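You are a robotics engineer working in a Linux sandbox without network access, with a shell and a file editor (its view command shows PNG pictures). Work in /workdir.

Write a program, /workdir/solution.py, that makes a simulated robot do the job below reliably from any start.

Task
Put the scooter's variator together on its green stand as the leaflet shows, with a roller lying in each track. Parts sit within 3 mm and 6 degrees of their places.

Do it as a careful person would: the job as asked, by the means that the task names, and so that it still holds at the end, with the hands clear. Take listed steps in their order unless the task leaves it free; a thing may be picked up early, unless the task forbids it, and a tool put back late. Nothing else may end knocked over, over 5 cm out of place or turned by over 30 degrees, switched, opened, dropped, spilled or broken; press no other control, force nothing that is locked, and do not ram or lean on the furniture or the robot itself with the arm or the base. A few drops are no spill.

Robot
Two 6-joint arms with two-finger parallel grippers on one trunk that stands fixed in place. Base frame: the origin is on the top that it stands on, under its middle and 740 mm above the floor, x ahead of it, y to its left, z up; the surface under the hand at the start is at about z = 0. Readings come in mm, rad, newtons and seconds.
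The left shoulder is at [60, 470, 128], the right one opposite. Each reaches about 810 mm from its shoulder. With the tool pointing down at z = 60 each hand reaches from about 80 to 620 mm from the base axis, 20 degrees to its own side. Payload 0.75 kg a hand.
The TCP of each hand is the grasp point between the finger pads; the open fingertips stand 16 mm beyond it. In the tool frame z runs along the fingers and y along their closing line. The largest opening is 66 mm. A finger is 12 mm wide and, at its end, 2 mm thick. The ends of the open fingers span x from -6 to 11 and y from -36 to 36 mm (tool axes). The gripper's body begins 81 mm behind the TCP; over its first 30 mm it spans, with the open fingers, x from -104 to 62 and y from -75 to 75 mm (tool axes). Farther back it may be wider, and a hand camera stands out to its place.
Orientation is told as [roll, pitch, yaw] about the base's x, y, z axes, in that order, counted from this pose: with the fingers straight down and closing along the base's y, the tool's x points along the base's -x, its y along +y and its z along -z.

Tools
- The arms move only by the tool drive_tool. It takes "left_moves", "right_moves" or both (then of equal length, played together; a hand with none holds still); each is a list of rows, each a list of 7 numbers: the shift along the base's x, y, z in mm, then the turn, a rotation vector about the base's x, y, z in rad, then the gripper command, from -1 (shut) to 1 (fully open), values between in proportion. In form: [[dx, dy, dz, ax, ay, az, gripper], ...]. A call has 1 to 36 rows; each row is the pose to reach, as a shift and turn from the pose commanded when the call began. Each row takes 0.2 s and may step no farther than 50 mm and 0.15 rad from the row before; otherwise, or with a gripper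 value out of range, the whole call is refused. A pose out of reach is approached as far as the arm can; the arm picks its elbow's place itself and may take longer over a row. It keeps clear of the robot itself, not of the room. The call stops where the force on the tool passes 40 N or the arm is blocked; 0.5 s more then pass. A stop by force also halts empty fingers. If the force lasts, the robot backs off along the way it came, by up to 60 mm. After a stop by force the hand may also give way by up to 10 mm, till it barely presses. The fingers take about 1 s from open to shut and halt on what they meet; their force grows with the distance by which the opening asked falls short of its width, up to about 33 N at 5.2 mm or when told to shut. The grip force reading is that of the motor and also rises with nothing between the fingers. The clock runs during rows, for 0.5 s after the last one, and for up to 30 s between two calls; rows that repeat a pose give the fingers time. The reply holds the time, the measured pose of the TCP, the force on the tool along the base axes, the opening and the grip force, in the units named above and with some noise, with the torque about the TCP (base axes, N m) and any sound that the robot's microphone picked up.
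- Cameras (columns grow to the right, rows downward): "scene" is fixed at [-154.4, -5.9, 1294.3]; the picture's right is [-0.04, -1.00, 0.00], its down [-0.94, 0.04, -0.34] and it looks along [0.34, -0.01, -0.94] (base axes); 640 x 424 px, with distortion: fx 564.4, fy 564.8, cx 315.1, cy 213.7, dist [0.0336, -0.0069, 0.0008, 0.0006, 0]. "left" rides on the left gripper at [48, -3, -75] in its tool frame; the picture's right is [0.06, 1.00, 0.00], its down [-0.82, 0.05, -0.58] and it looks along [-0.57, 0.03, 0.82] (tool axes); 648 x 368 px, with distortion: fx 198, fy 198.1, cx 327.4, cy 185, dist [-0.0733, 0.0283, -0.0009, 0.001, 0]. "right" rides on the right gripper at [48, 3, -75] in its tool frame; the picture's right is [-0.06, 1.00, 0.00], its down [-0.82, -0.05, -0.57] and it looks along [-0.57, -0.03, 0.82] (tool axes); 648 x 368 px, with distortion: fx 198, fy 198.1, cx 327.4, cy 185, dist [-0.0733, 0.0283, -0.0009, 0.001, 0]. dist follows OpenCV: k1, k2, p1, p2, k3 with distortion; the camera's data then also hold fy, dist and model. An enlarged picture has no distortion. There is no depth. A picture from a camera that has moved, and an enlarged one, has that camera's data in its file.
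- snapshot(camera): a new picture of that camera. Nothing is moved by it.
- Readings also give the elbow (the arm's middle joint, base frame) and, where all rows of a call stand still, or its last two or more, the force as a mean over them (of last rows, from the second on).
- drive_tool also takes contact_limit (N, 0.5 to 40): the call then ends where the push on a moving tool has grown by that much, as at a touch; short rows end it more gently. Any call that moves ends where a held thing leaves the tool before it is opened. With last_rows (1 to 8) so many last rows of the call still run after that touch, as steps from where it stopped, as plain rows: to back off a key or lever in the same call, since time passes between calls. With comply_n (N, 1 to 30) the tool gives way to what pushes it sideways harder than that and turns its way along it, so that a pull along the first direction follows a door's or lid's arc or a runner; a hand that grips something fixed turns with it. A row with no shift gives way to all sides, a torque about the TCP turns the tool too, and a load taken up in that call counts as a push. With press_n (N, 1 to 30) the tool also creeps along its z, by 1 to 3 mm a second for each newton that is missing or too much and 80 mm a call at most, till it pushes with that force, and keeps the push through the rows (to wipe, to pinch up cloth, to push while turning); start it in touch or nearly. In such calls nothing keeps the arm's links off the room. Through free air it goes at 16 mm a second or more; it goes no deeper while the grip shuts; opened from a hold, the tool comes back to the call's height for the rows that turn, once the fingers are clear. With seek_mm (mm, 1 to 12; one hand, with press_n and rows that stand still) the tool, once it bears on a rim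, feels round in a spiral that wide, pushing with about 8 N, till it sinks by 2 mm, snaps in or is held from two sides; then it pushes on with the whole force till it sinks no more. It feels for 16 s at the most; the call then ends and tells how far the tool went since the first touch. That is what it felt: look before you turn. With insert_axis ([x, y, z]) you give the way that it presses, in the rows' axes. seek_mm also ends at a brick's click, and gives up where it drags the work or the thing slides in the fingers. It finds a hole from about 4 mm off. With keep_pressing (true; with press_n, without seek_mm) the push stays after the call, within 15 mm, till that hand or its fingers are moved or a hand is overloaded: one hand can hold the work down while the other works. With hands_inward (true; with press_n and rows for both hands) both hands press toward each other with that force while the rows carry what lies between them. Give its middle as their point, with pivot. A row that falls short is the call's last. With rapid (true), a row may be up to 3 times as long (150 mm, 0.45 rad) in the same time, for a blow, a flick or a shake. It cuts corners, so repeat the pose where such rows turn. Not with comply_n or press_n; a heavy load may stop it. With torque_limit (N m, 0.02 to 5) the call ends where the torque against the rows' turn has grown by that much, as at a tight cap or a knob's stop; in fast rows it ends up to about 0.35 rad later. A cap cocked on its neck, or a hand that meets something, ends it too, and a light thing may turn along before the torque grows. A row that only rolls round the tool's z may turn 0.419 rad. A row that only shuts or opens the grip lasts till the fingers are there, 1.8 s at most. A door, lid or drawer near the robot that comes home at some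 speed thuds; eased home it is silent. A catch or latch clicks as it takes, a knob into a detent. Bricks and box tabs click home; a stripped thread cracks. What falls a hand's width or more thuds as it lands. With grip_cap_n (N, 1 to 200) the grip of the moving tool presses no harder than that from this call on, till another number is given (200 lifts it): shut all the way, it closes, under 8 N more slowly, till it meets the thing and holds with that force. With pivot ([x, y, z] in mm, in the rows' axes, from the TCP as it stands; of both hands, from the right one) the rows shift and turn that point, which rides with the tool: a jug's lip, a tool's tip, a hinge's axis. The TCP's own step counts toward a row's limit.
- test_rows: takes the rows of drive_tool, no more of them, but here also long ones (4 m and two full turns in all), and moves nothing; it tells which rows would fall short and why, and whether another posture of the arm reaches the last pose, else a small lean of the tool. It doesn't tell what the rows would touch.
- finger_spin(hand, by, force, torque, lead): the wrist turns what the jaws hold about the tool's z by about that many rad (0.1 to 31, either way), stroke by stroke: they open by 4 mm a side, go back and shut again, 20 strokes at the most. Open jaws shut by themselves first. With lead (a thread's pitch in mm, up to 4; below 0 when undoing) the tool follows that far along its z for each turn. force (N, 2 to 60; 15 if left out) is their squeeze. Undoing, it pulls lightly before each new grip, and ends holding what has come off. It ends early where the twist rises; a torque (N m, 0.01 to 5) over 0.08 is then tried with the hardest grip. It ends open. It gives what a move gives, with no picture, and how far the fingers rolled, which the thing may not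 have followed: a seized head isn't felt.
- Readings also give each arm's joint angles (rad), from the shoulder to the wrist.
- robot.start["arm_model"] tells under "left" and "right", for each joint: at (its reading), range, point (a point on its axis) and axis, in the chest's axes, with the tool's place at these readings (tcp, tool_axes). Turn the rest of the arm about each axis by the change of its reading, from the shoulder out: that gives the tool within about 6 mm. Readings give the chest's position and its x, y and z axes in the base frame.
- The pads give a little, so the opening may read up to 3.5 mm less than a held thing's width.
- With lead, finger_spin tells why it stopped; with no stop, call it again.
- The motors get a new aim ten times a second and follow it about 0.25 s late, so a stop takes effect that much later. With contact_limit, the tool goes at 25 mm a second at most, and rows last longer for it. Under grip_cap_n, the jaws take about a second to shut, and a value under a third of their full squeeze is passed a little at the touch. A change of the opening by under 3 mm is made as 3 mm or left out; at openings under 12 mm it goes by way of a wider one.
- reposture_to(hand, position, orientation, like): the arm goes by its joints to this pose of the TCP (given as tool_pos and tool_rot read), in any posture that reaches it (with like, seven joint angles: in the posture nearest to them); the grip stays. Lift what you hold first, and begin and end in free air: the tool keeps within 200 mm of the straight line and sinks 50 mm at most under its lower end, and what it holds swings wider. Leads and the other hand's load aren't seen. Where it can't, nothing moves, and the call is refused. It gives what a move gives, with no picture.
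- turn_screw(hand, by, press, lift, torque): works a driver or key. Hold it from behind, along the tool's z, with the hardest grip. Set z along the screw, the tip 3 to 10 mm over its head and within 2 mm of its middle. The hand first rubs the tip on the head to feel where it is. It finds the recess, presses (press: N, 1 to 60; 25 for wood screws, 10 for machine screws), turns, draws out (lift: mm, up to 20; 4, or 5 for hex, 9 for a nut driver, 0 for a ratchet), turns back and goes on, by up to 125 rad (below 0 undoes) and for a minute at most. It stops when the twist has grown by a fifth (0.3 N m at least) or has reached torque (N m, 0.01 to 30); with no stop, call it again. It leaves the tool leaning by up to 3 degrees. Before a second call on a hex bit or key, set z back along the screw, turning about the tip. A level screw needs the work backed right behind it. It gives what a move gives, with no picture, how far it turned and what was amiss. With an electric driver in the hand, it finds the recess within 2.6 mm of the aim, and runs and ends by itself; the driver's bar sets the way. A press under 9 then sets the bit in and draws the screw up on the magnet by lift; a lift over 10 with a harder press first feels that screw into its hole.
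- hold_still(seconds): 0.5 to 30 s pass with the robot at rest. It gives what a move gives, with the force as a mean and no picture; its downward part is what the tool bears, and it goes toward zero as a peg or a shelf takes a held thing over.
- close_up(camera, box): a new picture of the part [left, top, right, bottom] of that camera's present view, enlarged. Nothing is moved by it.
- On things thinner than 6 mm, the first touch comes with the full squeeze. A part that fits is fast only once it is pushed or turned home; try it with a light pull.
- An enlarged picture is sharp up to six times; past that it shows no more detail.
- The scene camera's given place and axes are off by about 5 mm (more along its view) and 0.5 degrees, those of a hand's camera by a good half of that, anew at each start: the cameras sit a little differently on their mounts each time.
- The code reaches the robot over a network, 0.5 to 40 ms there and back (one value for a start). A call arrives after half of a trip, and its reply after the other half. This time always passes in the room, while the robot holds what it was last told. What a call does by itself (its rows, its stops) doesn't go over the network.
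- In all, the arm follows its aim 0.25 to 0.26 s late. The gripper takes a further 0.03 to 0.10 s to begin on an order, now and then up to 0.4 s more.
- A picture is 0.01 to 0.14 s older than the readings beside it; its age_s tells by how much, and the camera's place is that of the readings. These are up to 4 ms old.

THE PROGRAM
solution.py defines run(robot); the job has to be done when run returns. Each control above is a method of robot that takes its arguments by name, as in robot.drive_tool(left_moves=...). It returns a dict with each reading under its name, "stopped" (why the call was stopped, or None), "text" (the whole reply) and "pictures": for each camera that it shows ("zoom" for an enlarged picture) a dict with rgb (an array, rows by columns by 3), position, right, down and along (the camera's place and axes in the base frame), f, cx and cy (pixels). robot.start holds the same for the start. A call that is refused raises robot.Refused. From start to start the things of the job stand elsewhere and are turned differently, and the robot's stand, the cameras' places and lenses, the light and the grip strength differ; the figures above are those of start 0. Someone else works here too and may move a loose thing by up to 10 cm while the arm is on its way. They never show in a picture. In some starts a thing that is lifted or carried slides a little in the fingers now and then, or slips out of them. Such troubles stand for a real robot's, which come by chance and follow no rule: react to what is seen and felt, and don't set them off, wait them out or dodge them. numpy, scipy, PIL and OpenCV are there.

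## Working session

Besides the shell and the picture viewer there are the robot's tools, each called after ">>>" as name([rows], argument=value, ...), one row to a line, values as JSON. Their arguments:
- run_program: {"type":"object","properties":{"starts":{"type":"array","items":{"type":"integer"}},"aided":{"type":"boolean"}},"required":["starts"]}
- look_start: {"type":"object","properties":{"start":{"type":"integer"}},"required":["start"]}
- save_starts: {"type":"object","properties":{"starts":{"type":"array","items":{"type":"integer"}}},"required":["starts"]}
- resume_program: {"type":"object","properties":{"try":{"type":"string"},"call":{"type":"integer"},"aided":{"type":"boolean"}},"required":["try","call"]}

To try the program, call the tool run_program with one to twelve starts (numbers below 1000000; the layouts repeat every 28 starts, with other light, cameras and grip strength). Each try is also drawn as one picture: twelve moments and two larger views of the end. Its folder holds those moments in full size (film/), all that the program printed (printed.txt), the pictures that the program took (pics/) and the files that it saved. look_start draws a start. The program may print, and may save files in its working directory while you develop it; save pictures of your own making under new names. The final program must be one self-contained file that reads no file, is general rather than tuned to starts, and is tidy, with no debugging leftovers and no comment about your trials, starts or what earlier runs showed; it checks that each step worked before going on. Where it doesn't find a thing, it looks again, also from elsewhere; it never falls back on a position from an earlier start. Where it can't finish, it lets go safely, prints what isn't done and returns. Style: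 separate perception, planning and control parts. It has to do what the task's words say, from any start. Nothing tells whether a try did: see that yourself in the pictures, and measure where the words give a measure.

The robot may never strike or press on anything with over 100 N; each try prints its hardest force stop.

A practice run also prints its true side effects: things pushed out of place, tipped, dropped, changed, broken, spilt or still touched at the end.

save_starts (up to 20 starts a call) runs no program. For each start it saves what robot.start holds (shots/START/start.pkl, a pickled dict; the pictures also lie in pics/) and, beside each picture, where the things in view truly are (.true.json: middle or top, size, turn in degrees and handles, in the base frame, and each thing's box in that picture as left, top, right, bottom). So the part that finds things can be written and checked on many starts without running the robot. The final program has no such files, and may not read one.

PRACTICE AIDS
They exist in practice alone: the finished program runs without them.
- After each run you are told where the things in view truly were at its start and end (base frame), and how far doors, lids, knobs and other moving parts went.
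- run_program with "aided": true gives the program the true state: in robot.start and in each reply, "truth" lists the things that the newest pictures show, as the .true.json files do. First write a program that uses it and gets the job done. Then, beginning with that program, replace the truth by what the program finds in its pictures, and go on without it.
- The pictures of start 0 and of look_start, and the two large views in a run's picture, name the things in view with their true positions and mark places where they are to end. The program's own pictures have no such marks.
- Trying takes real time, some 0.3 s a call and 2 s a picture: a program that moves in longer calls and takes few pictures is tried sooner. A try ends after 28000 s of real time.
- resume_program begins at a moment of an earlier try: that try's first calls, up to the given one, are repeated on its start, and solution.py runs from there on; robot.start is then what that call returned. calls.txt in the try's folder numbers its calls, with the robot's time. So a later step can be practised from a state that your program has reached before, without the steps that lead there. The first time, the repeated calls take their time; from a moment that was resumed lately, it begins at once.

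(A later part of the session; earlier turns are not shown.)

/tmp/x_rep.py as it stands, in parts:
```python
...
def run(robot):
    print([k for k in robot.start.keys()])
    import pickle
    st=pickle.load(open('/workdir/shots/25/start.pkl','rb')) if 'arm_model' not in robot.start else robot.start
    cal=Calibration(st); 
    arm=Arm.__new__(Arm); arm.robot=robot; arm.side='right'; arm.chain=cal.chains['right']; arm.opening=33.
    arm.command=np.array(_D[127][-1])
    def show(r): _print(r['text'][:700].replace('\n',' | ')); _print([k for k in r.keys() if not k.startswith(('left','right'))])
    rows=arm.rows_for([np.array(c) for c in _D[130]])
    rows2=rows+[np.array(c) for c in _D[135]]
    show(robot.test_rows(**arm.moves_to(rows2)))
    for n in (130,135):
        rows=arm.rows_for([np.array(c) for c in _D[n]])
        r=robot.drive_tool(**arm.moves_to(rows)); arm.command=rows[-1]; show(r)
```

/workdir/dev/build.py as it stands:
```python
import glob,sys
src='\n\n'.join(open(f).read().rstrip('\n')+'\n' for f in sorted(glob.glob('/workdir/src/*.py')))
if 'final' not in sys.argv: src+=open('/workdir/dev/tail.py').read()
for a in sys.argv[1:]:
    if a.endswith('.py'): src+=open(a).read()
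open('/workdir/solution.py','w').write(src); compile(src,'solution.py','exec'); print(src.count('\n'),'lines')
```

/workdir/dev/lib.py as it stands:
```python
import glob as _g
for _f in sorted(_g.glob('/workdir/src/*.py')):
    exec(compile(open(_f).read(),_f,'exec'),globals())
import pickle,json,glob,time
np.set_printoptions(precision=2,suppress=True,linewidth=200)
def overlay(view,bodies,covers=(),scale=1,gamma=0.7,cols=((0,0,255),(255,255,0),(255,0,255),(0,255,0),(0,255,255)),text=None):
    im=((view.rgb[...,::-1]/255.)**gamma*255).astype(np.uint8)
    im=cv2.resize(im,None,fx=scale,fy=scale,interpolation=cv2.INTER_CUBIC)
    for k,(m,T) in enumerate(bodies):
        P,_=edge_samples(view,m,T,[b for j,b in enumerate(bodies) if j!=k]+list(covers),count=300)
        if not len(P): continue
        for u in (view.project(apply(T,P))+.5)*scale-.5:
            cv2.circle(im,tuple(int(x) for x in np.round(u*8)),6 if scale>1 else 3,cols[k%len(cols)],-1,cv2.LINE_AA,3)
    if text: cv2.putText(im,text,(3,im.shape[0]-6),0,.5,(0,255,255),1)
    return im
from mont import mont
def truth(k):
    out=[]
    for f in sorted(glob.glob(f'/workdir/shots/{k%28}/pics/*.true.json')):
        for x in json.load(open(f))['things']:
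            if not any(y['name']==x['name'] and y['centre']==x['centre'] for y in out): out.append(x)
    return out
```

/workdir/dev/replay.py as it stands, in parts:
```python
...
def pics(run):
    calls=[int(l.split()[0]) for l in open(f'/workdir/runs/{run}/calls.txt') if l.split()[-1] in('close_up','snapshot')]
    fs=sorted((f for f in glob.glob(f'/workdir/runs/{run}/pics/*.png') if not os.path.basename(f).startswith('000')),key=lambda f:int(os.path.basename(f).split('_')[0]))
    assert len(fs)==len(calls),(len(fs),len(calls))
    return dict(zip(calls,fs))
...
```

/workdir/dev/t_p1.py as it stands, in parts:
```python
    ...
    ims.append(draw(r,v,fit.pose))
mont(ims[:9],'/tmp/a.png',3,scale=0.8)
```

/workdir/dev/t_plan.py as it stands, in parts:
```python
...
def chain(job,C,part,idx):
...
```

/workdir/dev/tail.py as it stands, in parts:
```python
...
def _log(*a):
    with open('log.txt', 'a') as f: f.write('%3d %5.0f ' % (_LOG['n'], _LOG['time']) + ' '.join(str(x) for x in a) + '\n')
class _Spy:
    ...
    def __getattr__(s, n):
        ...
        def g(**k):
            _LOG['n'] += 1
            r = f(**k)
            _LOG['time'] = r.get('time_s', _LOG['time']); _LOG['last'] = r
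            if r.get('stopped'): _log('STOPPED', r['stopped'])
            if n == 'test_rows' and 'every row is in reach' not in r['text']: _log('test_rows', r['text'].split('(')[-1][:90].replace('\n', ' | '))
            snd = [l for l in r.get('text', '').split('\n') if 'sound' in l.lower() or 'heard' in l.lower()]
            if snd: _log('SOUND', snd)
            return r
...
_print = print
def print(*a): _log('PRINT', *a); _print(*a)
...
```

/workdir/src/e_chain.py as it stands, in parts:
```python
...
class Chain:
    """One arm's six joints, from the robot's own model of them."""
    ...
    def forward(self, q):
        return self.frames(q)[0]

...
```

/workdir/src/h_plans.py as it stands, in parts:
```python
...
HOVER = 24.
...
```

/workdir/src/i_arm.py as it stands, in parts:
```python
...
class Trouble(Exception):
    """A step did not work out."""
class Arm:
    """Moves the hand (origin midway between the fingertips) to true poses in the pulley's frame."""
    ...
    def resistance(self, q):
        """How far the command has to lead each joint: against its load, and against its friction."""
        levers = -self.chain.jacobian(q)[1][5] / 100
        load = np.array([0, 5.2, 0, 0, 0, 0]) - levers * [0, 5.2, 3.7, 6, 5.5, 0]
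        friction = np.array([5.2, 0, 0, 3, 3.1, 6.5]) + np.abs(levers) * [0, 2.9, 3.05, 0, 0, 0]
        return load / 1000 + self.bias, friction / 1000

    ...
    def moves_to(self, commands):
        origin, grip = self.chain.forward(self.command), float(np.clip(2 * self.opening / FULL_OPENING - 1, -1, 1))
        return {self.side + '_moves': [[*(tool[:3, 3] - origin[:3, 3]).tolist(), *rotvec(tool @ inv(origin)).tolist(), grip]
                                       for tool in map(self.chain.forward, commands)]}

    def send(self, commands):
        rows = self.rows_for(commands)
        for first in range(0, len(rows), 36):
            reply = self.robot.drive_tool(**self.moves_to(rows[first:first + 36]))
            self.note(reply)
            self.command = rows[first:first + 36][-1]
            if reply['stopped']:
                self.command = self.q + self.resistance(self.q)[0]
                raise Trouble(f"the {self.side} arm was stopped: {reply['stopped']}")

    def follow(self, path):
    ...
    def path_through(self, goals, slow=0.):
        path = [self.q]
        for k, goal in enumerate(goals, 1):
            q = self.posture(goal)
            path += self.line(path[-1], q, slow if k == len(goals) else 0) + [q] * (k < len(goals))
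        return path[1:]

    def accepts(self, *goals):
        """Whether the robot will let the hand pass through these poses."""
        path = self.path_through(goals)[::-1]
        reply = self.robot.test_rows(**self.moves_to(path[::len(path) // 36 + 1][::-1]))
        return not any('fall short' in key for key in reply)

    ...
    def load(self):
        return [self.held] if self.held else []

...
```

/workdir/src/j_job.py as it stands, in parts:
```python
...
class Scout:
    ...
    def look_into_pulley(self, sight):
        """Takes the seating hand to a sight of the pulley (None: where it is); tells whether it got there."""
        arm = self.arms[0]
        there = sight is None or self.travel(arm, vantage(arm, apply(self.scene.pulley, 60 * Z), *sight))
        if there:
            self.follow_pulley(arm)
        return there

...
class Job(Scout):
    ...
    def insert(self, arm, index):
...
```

>>> resume_program(try="032_start249", call=129)

```text
start 249: the program crashed; ended at 150 s after 0 calls; force stops 0; side effects: none; picture: runs/033_start249/film.png
truly, at the start (base frame, mm): pulley boss middle [183.0, -266.0, 28.0], turned -85.0 degrees; roller weight middle [57.0, 23.0, 9.0], turned -5.0 degrees; roller weight middle [105.0, 46.0, 9.0], turned 48.0 degrees; roller weight middle [126.0, 208.0, 9.0], turned 102.0 degrees; roller weight middle [171.0, -71.0, 18.0], turned -139.0 degrees; roller weight middle [66.0, -80.0, 9.0], turned -115.0 degrees; roller weight middle [290.0, 187.0, 18.0], turned -157.0 degrees; slide piece middle [411.0, -70.0, 17.0], turned -130.0 degrees; slide piece middle [358.0, 144.0, 17.0], turned -81.0 degrees; slide piece middle [325.0, 300.0, 8.0], turned -18.0 degrees; ramp plate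 middle [260.0, -295.0, 23.0], turned -90.0 degrees; thrust collar middle [364.0, -217.0, 13.0], turned 86.0 degrees; variator pulley middle [275.0, -80.0, 47.0], turned -90.0 degrees; variator job board middle [290.0, -80.0, 15.0], turned -90.0 degrees; leaflet middle [566.0, -85.0, 133.0], turned -91.0 degrees
truly, at the end (base frame, mm): roller weight middle [57.0, 23.0, 9.0], turned -5.0 degrees; roller weight middle [105.0, 46.0, 9.0], turned 48.0 degrees; roller weight middle [126.0, 208.0, 9.0], turned 102.0 degrees; roller weight middle [287.0, -59.0, 54.0], turned -120.0 degrees; roller weight middle [288.0, 186.0, 18.0], turned -157.0 degrees; slide piece middle [411.0, -70.0, 17.0], turned -130.0 degrees; slide piece middle [358.0, 144.0, 17.0], turned -81.0 degrees; slide piece middle [325.0, 300.0, 8.0], turned -18.0 degrees; ramp plate middle [260.0, -295.0, 23.0], turned -90.0 degrees; thrust collar middle [364.0, -217.0, 13.0], turned 86.0 degrees; variator pulley middle [275.0, -80.0, 47.0], turned -90.0 degrees; variator job board middle [290.0, -80.0, 15.0], turned -90.0 degrees
['stopped', 'text', 'time_s', 'left_tool_pos', 'left_tool_rot', 'left_force', 'left_moment', 'left_width', 'left_gripper_force', 'left_joint angles', 'left_elbow', 'right_tool_pos', 'right_tool_rot', 'right_force', 'right_moment', 'right_width', 'right_gripper_force', 'right_joint angles', 'right_elbow', 'chest position', 'chest axes', 'every row is in reach', 'pictures', 'arm_model']
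Traceback (most recent call last):
  File "solution.py", line 2099, in run
    cal=Calibration(st);
  File "solution.py", line 913, in __init__
    self.told_mounts = {side: inv(chain.forward(chain.joints_of(start))) @ View(start['pictures'][side]).pose
                                                                                ~~~~~~~~~~~~~~~~~^^^^^^
KeyError: 'right'
```

```bash
cd /workdir && sed -i "s/cal=Calibration(st); /pass/; s/arm.chain=cal.chains\['right'\]/arm.chain=Chain(st,'right')/" /tmp/x_rep.py && python dev/build.py /tmp/x_rep.py
```

```text
2108 lines
```

>>> resume_program(try="032_start249", call=129)

```text
start 249: the program ran to its end; ended at 153 s after 3 calls; force stops 0; side effects: none; picture: runs/034_start249/film.png
truly, at the start (base frame, mm): pulley boss middle [183.0, -266.0, 28.0], turned -85.0 degrees; roller weight middle [57.0, 23.0, 9.0], turned -5.0 degrees; roller weight middle [105.0, 46.0, 9.0], turned 48.0 degrees; roller weight middle [126.0, 208.0, 9.0], turned 102.0 degrees; roller weight middle [171.0, -71.0, 18.0], turned -139.0 degrees; roller weight middle [66.0, -80.0, 9.0], turned -115.0 degrees; roller weight middle [290.0, 187.0, 18.0], turned -157.0 degrees; slide piece middle [411.0, -70.0, 17.0], turned -130.0 degrees; slide piece middle [358.0, 144.0, 17.0], turned -81.0 degrees; slide piece middle [325.0, 300.0, 8.0], turned -18.0 degrees; ramp plate middle [260.0, -295.0, 23.0], turned -90.0 degrees; thrust collar middle [364.0, -217.0, 13.0], turned 86.0 degrees; variator pulley middle [275.0, -80.0, 47.0], turned -90.0 degrees; variator job board middle [290.0, -80.0, 15.0], turned -90.0 degrees; leaflet middle [566.0, -85.0, 133.0], turned -91.0 degrees
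truly, at the end (base frame, mm): pulley boss middle [275.0, -80.0, 44.0], turned -69.0 degrees; roller weight middle [57.0, 23.0, 9.0], turned -5.0 degrees; roller weight middle [105.0, 46.0, 9.0], turned 48.0 degrees; roller weight middle [126.0, 208.0, 9.0], turned 102.0 degrees; roller weight middle [287.0, -59.0, 54.0], turned -120.0 degrees; roller weight middle [300.0, -80.0, 54.0], turned -180.0 degrees; roller weight middle [288.0, 186.0, 18.0], turned -157.0 degrees; slide piece middle [411.0, -70.0, 17.0], turned -130.0 degrees; slide piece middle [358.0, 144.0, 17.0], turned -81.0 degrees; slide piece middle [325.0, 300.0, 8.0], turned -18.0 degrees; ramp plate middle [260.0, -295.0, 23.0], turned -90.0 degrees; thrust collar middle [364.0, -217.0, 13.0], turned 86.0 degrees; variator pulley middle [275.0, -80.0, 47.0], turned -90.0 degrees; variator job board middle [290.0, -80.0, 15.0], turned -90.0 degrees
['stopped', 'text', 'time_s', 'left_tool_pos', 'left_tool_rot', 'left_force', 'left_moment', 'left_width', 'left_gripper_force', 'left_joint angles', 'left_elbow', 'right_tool_pos', 'right_tool_rot', 'right_force', 'right_moment', 'right_width', 'right_gripper_force', 'right_joint angles', 'right_elbow', 'chest position', 'chest axes', 'every row is in reach', 'pictures', 'arm_model']
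right hand would fall short: row 6, 7, 8, 9, 11, 12, 13 (row 6: the arm would meet the robot's body; short by 5.0 mm and 0.0 rad; another posture of the arm reaches the last pose)
['stopped', 'text', 'pictures']
time_s: 152.2 | left_tool_pos: [292.4, 395.3, 241.4] | left_tool_rot: [-0.061, 0.005, -0.014] | left_force: [-0.7, 0.2, -0.6] | left_moment: [-0.02, 0.0, -0.1] | left_width: 65.9 | left_gripper_force: 0.1 | left_joint angles: [0.26, -0.386, 0.0, 1.915, 0.061, 1.604, 0.248] | left_elbow: [4.1, 485.1, 428.0] | right_tool_pos: [65.6, 26.6, 55.5] | right_tool_rot: [-0.04, -0.686, 3.077] | right_force: [-0.7, 1.6, 3.1] | right_moment: [-0.13, -0.02, 0.02] | right_width: 32.8 | right_gripper_force: 0.1 | right_joint angles: [1.304, 0.632, 0.0, 1.368, 0.703, 1.325, -2.002] | right_elbow: [119.0, -252.9, 335.1] | right hand out of reach, approached as far as the arm can: row 6 (row 6: the arm would meet the robot's body; short by 6.
['stopped', 'text', 'time_s', 'chest position', 'chest axes', 'pictures']
time_s: 153.0 | left_tool_pos: [292.4, 395.3, 241.4] | left_tool_rot: [-0.061, 0.005, -0.014] | left_force: [1.1, -0.5, 0.4] | left_moment: [-0.01, -0.02, 0.03] | left_width: 65.9 | left_gripper_force: 0.1 | left_joint angles: [0.26, -0.386, 0.0, 1.915, 0.061, 1.604, 0.248] | left_elbow: [4.1, 485.1, 428.0] | right_tool_pos: [65.6, 26.5, 55.3] | right_tool_rot: [-0.04, -0.686, 3.077] | right_force: [0.7, 2.0, 3.0] | right_moment: [-0.09, -0.05, -0.01] | right_width: 32.8 | right_gripper_force: 0.1 | right_joint angles: [1.304, 0.632, 0.0, 1.368, 0.703, 1.325, -2.002] | right_elbow: [119.0, -252.9, 335.1] | right hand out of reach, approached as far as the arm can: row 1 (row 1: the arm would meet the robot's body; short by 9
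['stopped', 'text', 'time_s', 'chest position', 'chest axes', 'pictures']
```

```bash
cd /workdir && python - <<'E'
import pickle,numpy as np
S=pickle.load(open('/workdir/runs/032_start249/sends.pkl','rb'))
d={n:c.tolist() for n,side,c,q,b,f in S if 127<=n<=137}
open('/tmp/x_rep.py','w').write('''
_D=%r
def run(robot):
    arm=Arm.__new__(Arm); arm.robot=robot; arm.side='right'; arm.chain=Chain(robot.start,'right'); arm.opening=33.; arm.bias=np.zeros(6)
    arm.command=np.array(_D[127][-1])
    def t(name,rows): _print(name, [arm.chain.forward(r)[:3,3].round(1).tolist() for r in rows[-2:]], robot.test_rows(**arm.moves_to(rows))['text'][:130])
    a=[np.array(c) for c in _D[130]]; b=[np.array(c) for c in _D[135]]
    t('last135',[b[-1]]); t('last130',[a[-1]])
    u=lambda r: r-arm.resistance(r)[0]
    t('unloaded135',[u(b[-1])]); t('unl both',[u(a[4]),u(b[-1])]); t('unl all',[u(r) for r in a+b])
    t('all',a+b)
    for r in a+b: t('one',[r])
''' % d)
E
python dev/build.py /tmp/x_rep.py
```

```text
2104 lines
```

>>> resume_program(try="032_start249", call=129)

```text
start 249: the program ran to its end; ended at 151 s after 29 calls; force stops 0; side effects: none; picture: runs/035_start249/film.png
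truly, at the start (base frame, mm): pulley boss middle [183.0, -266.0, 28.0], turned -85.0 degrees; roller weight middle [57.0, 23.0, 9.0], turned -5.0 degrees; roller weight middle [105.0, 46.0, 9.0], turned 48.0 degrees; roller weight middle [126.0, 208.0, 9.0], turned 102.0 degrees; roller weight middle [171.0, -71.0, 18.0], turned -139.0 degrees; roller weight middle [66.0, -80.0, 9.0], turned -115.0 degrees; roller weight middle [290.0, 187.0, 18.0], turned -157.0 degrees; slide piece middle [411.0, -70.0, 17.0], turned -130.0 degrees; slide piece middle [358.0, 144.0, 17.0], turned -81.0 degrees; slide piece middle [325.0, 300.0, 8.0], turned -18.0 degrees; ramp plate middle [260.0, -295.0, 23.0], turned -90.0 degrees; thrust collar middle [364.0, -217.0, 13.0], turned 86.0 degrees; variator pulley middle [275.0, -80.0, 47.0], turned -90.0 degrees; variator job board middle [290.0, -80.0, 15.0], turned -90.0 degrees; leaflet middle [566.0, -85.0, 133.0], turned -91.0 degrees
truly, at the end (base frame, mm): pulley boss middle [275.0, -80.0, 44.0], turned -69.0 degrees; roller weight middle [57.0, 23.0, 9.0], turned -5.0 degrees; roller weight middle [105.0, 46.0, 9.0], turned 48.0 degrees; roller weight middle [126.0, 208.0, 9.0], turned 102.0 degrees; roller weight middle [287.0, -59.0, 54.0], turned -120.0 degrees; roller weight middle [300.0, -80.0, 54.0], turned -180.0 degrees; roller weight middle [288.0, 186.0, 18.0], turned -157.0 degrees; slide piece middle [411.0, -70.0, 17.0], turned -130.0 degrees; slide piece middle [358.0, 144.0, 17.0], turned -81.0 degrees; slide piece middle [325.0, 300.0, 8.0], turned -18.0 degrees; ramp plate middle [260.0, -295.0, 23.0], turned -90.0 degrees; thrust collar middle [364.0, -217.0, 13.0], turned 86.0 degrees; variator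 pulley middle [275.0, -80.0, 47.0], turned -90.0 degrees; variator job board middle [290.0, -80.0, 15.0], turned -90.0 degrees
rm would meet the robot's body; short by 13.0 mm and 0.122 rad; another posture of
unl all [[66.2, 23.5, 7.9], [67.3, 26.4, 16.1]] right hand would fall short: row 1, 4, 5, 6, 7, 8, 9, 10, 11, 12, 13, 14, 15, 16, 17, 18, 19, 20, 21, 22, 23 (row 1: the arm would
all [[66.5, 28.6, 20.5], [67.5, 31.3, 29.0]] right hand would fall short: row 6, 7, 8, 9, 11, 12, 13 (row 6: the arm would meet the robot's body; short by 5.0 mm and 0.0 rad; 
one [[64.1, 32.4, 68.6]] every row is in reach
one [[64.7, 30.0, 74.5]] every row is in reach
one [[64.7, 30.0, 74.5]] every row is in reach
one [[66.1, 28.9, 59.3]] every row is in reach
one [[66.1, 28.9, 56.9]] every row is in reach
one [[66.1, 28.9, 54.5]] right hand would fall short: row 1 (row 1: the arm would meet the robot's body; short by 3.0 mm and 0.087 rad; no clear posture re
one [[66.2, 28.9, 52.1]] right hand would fall short: row 1 (row 1: the arm would meet the robot's body; short by 4.0 mm and 0.087 rad; no clear posture re
one [[66.2, 28.9, 49.7]] right hand would fall short: row 1 (row 1: the arm would meet the robot's body; short by 5.0 mm and 0.087 rad; no clear posture re
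one [[66.2, 28.9, 49.7]] right hand would fall short: row 1 (row 1: the arm would meet the robot's body; short by 5.0 mm and 0.087 rad; no clear posture re
one [[67.1, 31.2, 58.2]] every row is in reach
one [[65.8, 27.6, 49.6]] right hand would fall short: row 1 (row 1: the arm would meet the robot's body; short by 8.0 mm and 0.14 rad; no clear posture rea
one [[65.8, 27.7, 46.7]] right hand would fall short: row 1 (row 1: the arm would meet the robot's body; short by 9.0 mm and 0.122 rad; no clear posture re
one [[65.9, 27.8, 43.8]] right hand would fall short: row 1 (row 1: the arm would meet the robot's body; short by 10.0 mm and 0.122 rad; no clear posture r
one [[66.0, 27.9, 40.9]] right hand would fall short: row 1 (row 1: the arm would meet the robot's body; short by 11.0 mm and 0.105 rad; no clear posture r
one [[66.1, 28.0, 37.9]] right hand would fall short: row 1 (row 1: the arm would meet the robot's body; short by 11.0 mm and 0.087 rad; another posture of
one [[66.1, 28.1, 35.0]] every row is in reach
one [[66.2, 28.2, 32.1]] every row is in reach
one [[66.3, 28.3, 29.2]] every row is in reach
one [[66.3, 28.4, 26.3]] every row is in reach
one [[66.4, 28.5, 23.4]] every row is in reach
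one [[66.5, 28.6, 20.5]] every row is in reach
one [[66.5, 28.6, 20.5]] every row is in reach
one [[67.5, 31.3, 29.0]] every row is in reach
```

```bash
cd /workdir && cp -r src backup/src_032 && python - <<'E'
import sys; sys.path.insert(0,'/workdir/dev'); from ed import *
sub('src/i_arm.py','''            if reply['stopped']:
                self.command = self.q + self.resistance(self.q)[0]
                raise Trouble(f"the {self.side} arm was stopped: {reply['stopped']}")
''','''            if reply['stopped'] or any('out of reach' in key for key in reply):
                self.command = self.q + self.resistance(self.q)[0]
                raise Trouble(f"the {self.side} arm was stopped: {reply['stopped'] or 'it can go no farther'}")
''')
sub('src/i_arm.py','''        path = self.path_through(goals)[::-1]
''','''        path = [q + self.resistance(q)[0] for q in self.path_through(goals, HOVER + 12)][::-1]
''')
sub('dev/tail.py','''            if n == 'test_rows' and''','''            if n != 'test_rows' and 'out of reach' in r.get('text', ''): _log('SHORT', [k for k in r if 'reach' in k], r['text'].split('out of reach')[-1][:130])
            if n == 'test_rows' and''')
E
python dev/build.py; for s in 204 221 240 241 242 243 244 245 246 247 248 249; do echo $s $(grep " sight " runs/032_start$s/log.txt | tail -1 | sed 's/.*all//') $(grep -c " sight " runs/032_start$s/log.txt) $(grep -c test_rows runs/032_start$s/log.txt) $(grep -c SWAY runs/032_start$s/log.txt) $(grep -c "HOME.*False" runs/032_start$s/log.txt) $(grep -c "seat .* False" runs/032_start$s/log.txt) $(grep END runs/032_start$s/log.txt); done; grep PLAN runs/032_start249/log.txt | sed -n 10,22p
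```

```text
2093 lines
204 (2.6,1.1,1.2,1.2,0.9,0.9) 6 2 3 0 0 390 590 END real 760
221 (2.4,1.2,1.7,1.1,1.0,1.0) 6 1 0 0 0 401 583 END real 754
240 (1.4,1.3,2.3,0.8,1.6,1.3) 6 1 4 0 9 417 617 END real 805
241 (0.9,1.0,1.9,0.7,0.7,0.7) 6 1 1 0 0 399 606 END real 762
242 (1.4,0.5,0.9,0.6,1.2,1.1) 6 5 1 0 0 402 608 END real 763
243 (3.4,1.7,2.4,1.7,1.5,1.4) 6 1 3 0 0 425 644 END real 845
244 (1.9,0.9,1.2,1.0,0.8,0.4) 6 1 1 0 0 455 699 END real 866
245 (2.2,0.7,1.2,0.7,1.1,1.1) 6 1 5 0 0 425 658 END real 881
246 (2.2,1.3,1.4,1.1,0.6,0.6) 6 3 3 0 0 391 573 END real 759
247 (2.9,1.8,2.1,1.7,1.3,1.3) 6 1 1 0 0 437 716 END real 893
248 (3.1,1.5,0.7,1.3,0.8,0.9) 6 1 2 0 0 386 544 END real 704
249 (2.7,1.0,1.8,1.1,1.1,0.8) 6 1 3 0 9 464 692 END real 919
142   174 PLAN roller right lean -10 open 25 cost 0.21 tips (-171,125,13) spot False way 1
161   200 PLAN roller right lean 45 open 25 cost 2.85 tips (-213,102,8) spot (77,-203,9) way 2
163   206 PLAN roller right lean 40 open 25 cost 2.54 tips (-214,102,6) spot (77,-203,9) way 3
172   222 PLAN roller right lean 40 open 25 cost 0.99 tips (-146,286,11) spot False way 1
220   278 PLAN roller right lean 40 open 25 cost 1.22 tips (-201,273,11) spot False way 1
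223   284 PLAN roller right lean 40 open 25 cost 0.90 tips (-205,270,11) spot False way 1
242   312 PLAN roller right lean 40 open 25 cost 2.76 tips (-214,102,6) spot (4,-119,9) way 2
244   322 PLAN roller right lean 40 open 25 cost 2.54 tips (-214,102,6) spot (4,-119,9) way 3
254   339 PLAN roller right lean 0 open 25 cost 0.22 tips (6,-119,21) spot False way 1
256   343 PLAN roller right lean 0 open 25 cost 0.11 tips (7,-119,22) spot False way 1
276   376 PLAN roller left lean 0 open 29 cost 0.13 tips (15,274,8) spot (-68,97,9) way 1
279   380 PLAN roller left lean 0 open 29 cost 0.02 tips (14,266,13) spot (-68,97,9) way 1
291   405 PLAN roller right lean 0 open 25 cost 0.22 tips (-68,97,22) spot False way 2
```

```bash
cd /workdir && cat > dev/t_final.py <<'E'
# montage of the last look into the pulley before the plate, and of the last look at all, for each try of a run
import sys,glob,re,cv2,numpy as np
sys.path.insert(0,'/workdir/dev')
ims=[]
for d in sorted(glob.glob('/workdir/runs/%s_start*'%sys.argv[1])):
    L=open(d+'/log.txt').read().split('\n')
    k=[i for i,l in enumerate(L) if 'PLAN plate' in l][0]
    n=[int(l.split()[0]) for l in L[:k] if ' pulley (' in l][-1]
    f=glob.glob(d+'/pics/%03d_*.png'%n)
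    if not f: print(d,'no picture',n); continue
    im=cv2.imread(f[0]); h,w=im.shape[:2]; im=im[:,w//2-h//2:w//2+h//2]
    im=cv2.resize(im,(300,300)); cv2.putText(im,d.split('start')[1],(4,20),0,.6,(0,255,255),2); ims.append(im)
while len(ims)%4: ims.append(np.zeros_like(ims[0]))
cv2.imwrite('/tmp/a.png',np.vstack([np.hstack(ims[i:i+4]) for i in range(0,len(ims),4)]))
E
python dev/t_final.py 032; ls runs/032_start249/pics | tail -4
```

```text
/workdir/runs/032_start204 no picture 335
/workdir/runs/032_start221 no picture 347
/workdir/runs/032_start240 no picture 359
/workdir/runs/032_start241 no picture 344
/workdir/runs/032_start243 no picture 365
/workdir/runs/032_start244 no picture 394
/workdir/runs/032_start247 no picture 363
/workdir/runs/032_start248 no picture 332
/workdir/runs/032_start249 no picture 406
511_zoom.json
511_zoom.png
512_zoom.json
512_zoom.png
```

```bash
cd /workdir && cat dev/t_last.py; cat dev/replay.py | head -30
```

```text
from replay import *
ims=[]
for a in sys.argv[1:]:
    run,ns=a.split(':'); P=pics(run)
    for n in ns.split(','):
        k=min(P,key=lambda c:abs(c-int(n))); im=cv2.imread(P[k]); cv2.putText(im,f'{run} {k}',(5,15),0,0.55,(255,255,0),1); ims.append(im)
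mont(ims,'/tmp/a.png',3,scale=0.8)
from lib import *
import sys,os
def load(run):
    R=pickle.load(open(f'/workdir/runs/{run}/rec.pkl','rb'))
    for r in R: r['run']=run
    return R
import functools
@functools.lru_cache(None)
def pics(run):
    calls=[int(l.split()[0]) for l in open(f'/workdir/runs/{run}/calls.txt') if l.split()[-1] in('close_up','snapshot')]
    fs=sorted((f for f in glob.glob(f'/workdir/runs/{run}/pics/*.png') if not os.path.basename(f).startswith('000')),key=lambda f:int(os.path.basename(f).split('_')[0]))
    assert len(fs)==len(calls),(len(fs),len(calls))
    return dict(zip(calls,fs))
def view_of(r):
    d=r['view']; f=pics(r['run'])[d['n']]
    P=d['pose']; v=View(dict(rgb=cv2.imread(f)[...,::-1].copy(),f=d['f'][0],fy=d['f'][1],cx=d['centre'][0],cy=d['centre'][1],dist=d['dist'],position=P[:3,3],right=P[:3,0],down=P[:3,1],along=P[:3,2]))
    v.covers=[(finger_mesh(d['width']),d['hic'])]; return v
def M(kind): return PULLEY if kind=='pulley' else MESHES[kind]
def others_of(r): return [(M(k),T) for k,T in r.get('others',[])]
def scene_of(r):
    s=Scene(); o=r.get('others',[]); s.loose=[Part(k,T) for k,T in o if k!='pulley']; s.pulley=next((T for k,T in o if k=='pulley'),np.eye(4)); return s
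def draw(r,v=None,out='same',text=''):
    v=v or view_of(r); out=r['out'] if isinstance(out,str) else out
    b=[(M(r['kind']),inv(v.pose)@out)] if out is not None and 'kind' in r else []
    im=overlay(v,b,v.covers+[(m,inv(v.pose)@T) for m,T in others_of(r)],text=f"{r['run']} {r['view']['n']} {r['op']} {r.get('kind')} {text}")
    if 'spot' in r: cv2.drawMarker(im,tuple(int(x) for x in v.pixels_of(r['spot'])),(255,0,255),cv2.MARKER_CROSS,10)
    return im
if __name__=='__main__':
    ims=[]
    for a in sys.argv[1:]:
```

```bash
cd /workdir && cat > dev/t_final.py <<'E'
# montage of the last look into the pulley before the plate is taken, for each try of a run (works without the dev log too)
from replay import *
ims=[]
for d in sorted(glob.glob('/workdir/runs/%s_start*'%sys.argv[1])):
    run=os.path.basename(d); P=pics(run)
    L=open(d+'/log.txt').read().split('\n')
    k=[i for i,l in enumerate(L) if 'PLAN plate' in l][0]
    n=[int(l.split()[0]) for l in L[:k] if ' pulley (' in l][-1]
    im=cv2.imread(P[n]); h,w=im.shape[:2]; im=im[:,w//2-h//2:w//2+h//2]
    im=cv2.resize(im,(300,300)); cv2.putText(im,d.split('start')[1],(4,20),0,.6,(0,255,255),2); ims.append(im)
while len(ims)%4: ims.append(np.zeros_like(ims[0]))
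cv2.imwrite('/tmp/a.png',np.vstack([np.hstack(ims[i:i+4]) for i in range(0,len(ims),4)]))
E
cd dev && python t_final.py 032
```

```text
(no output)
```

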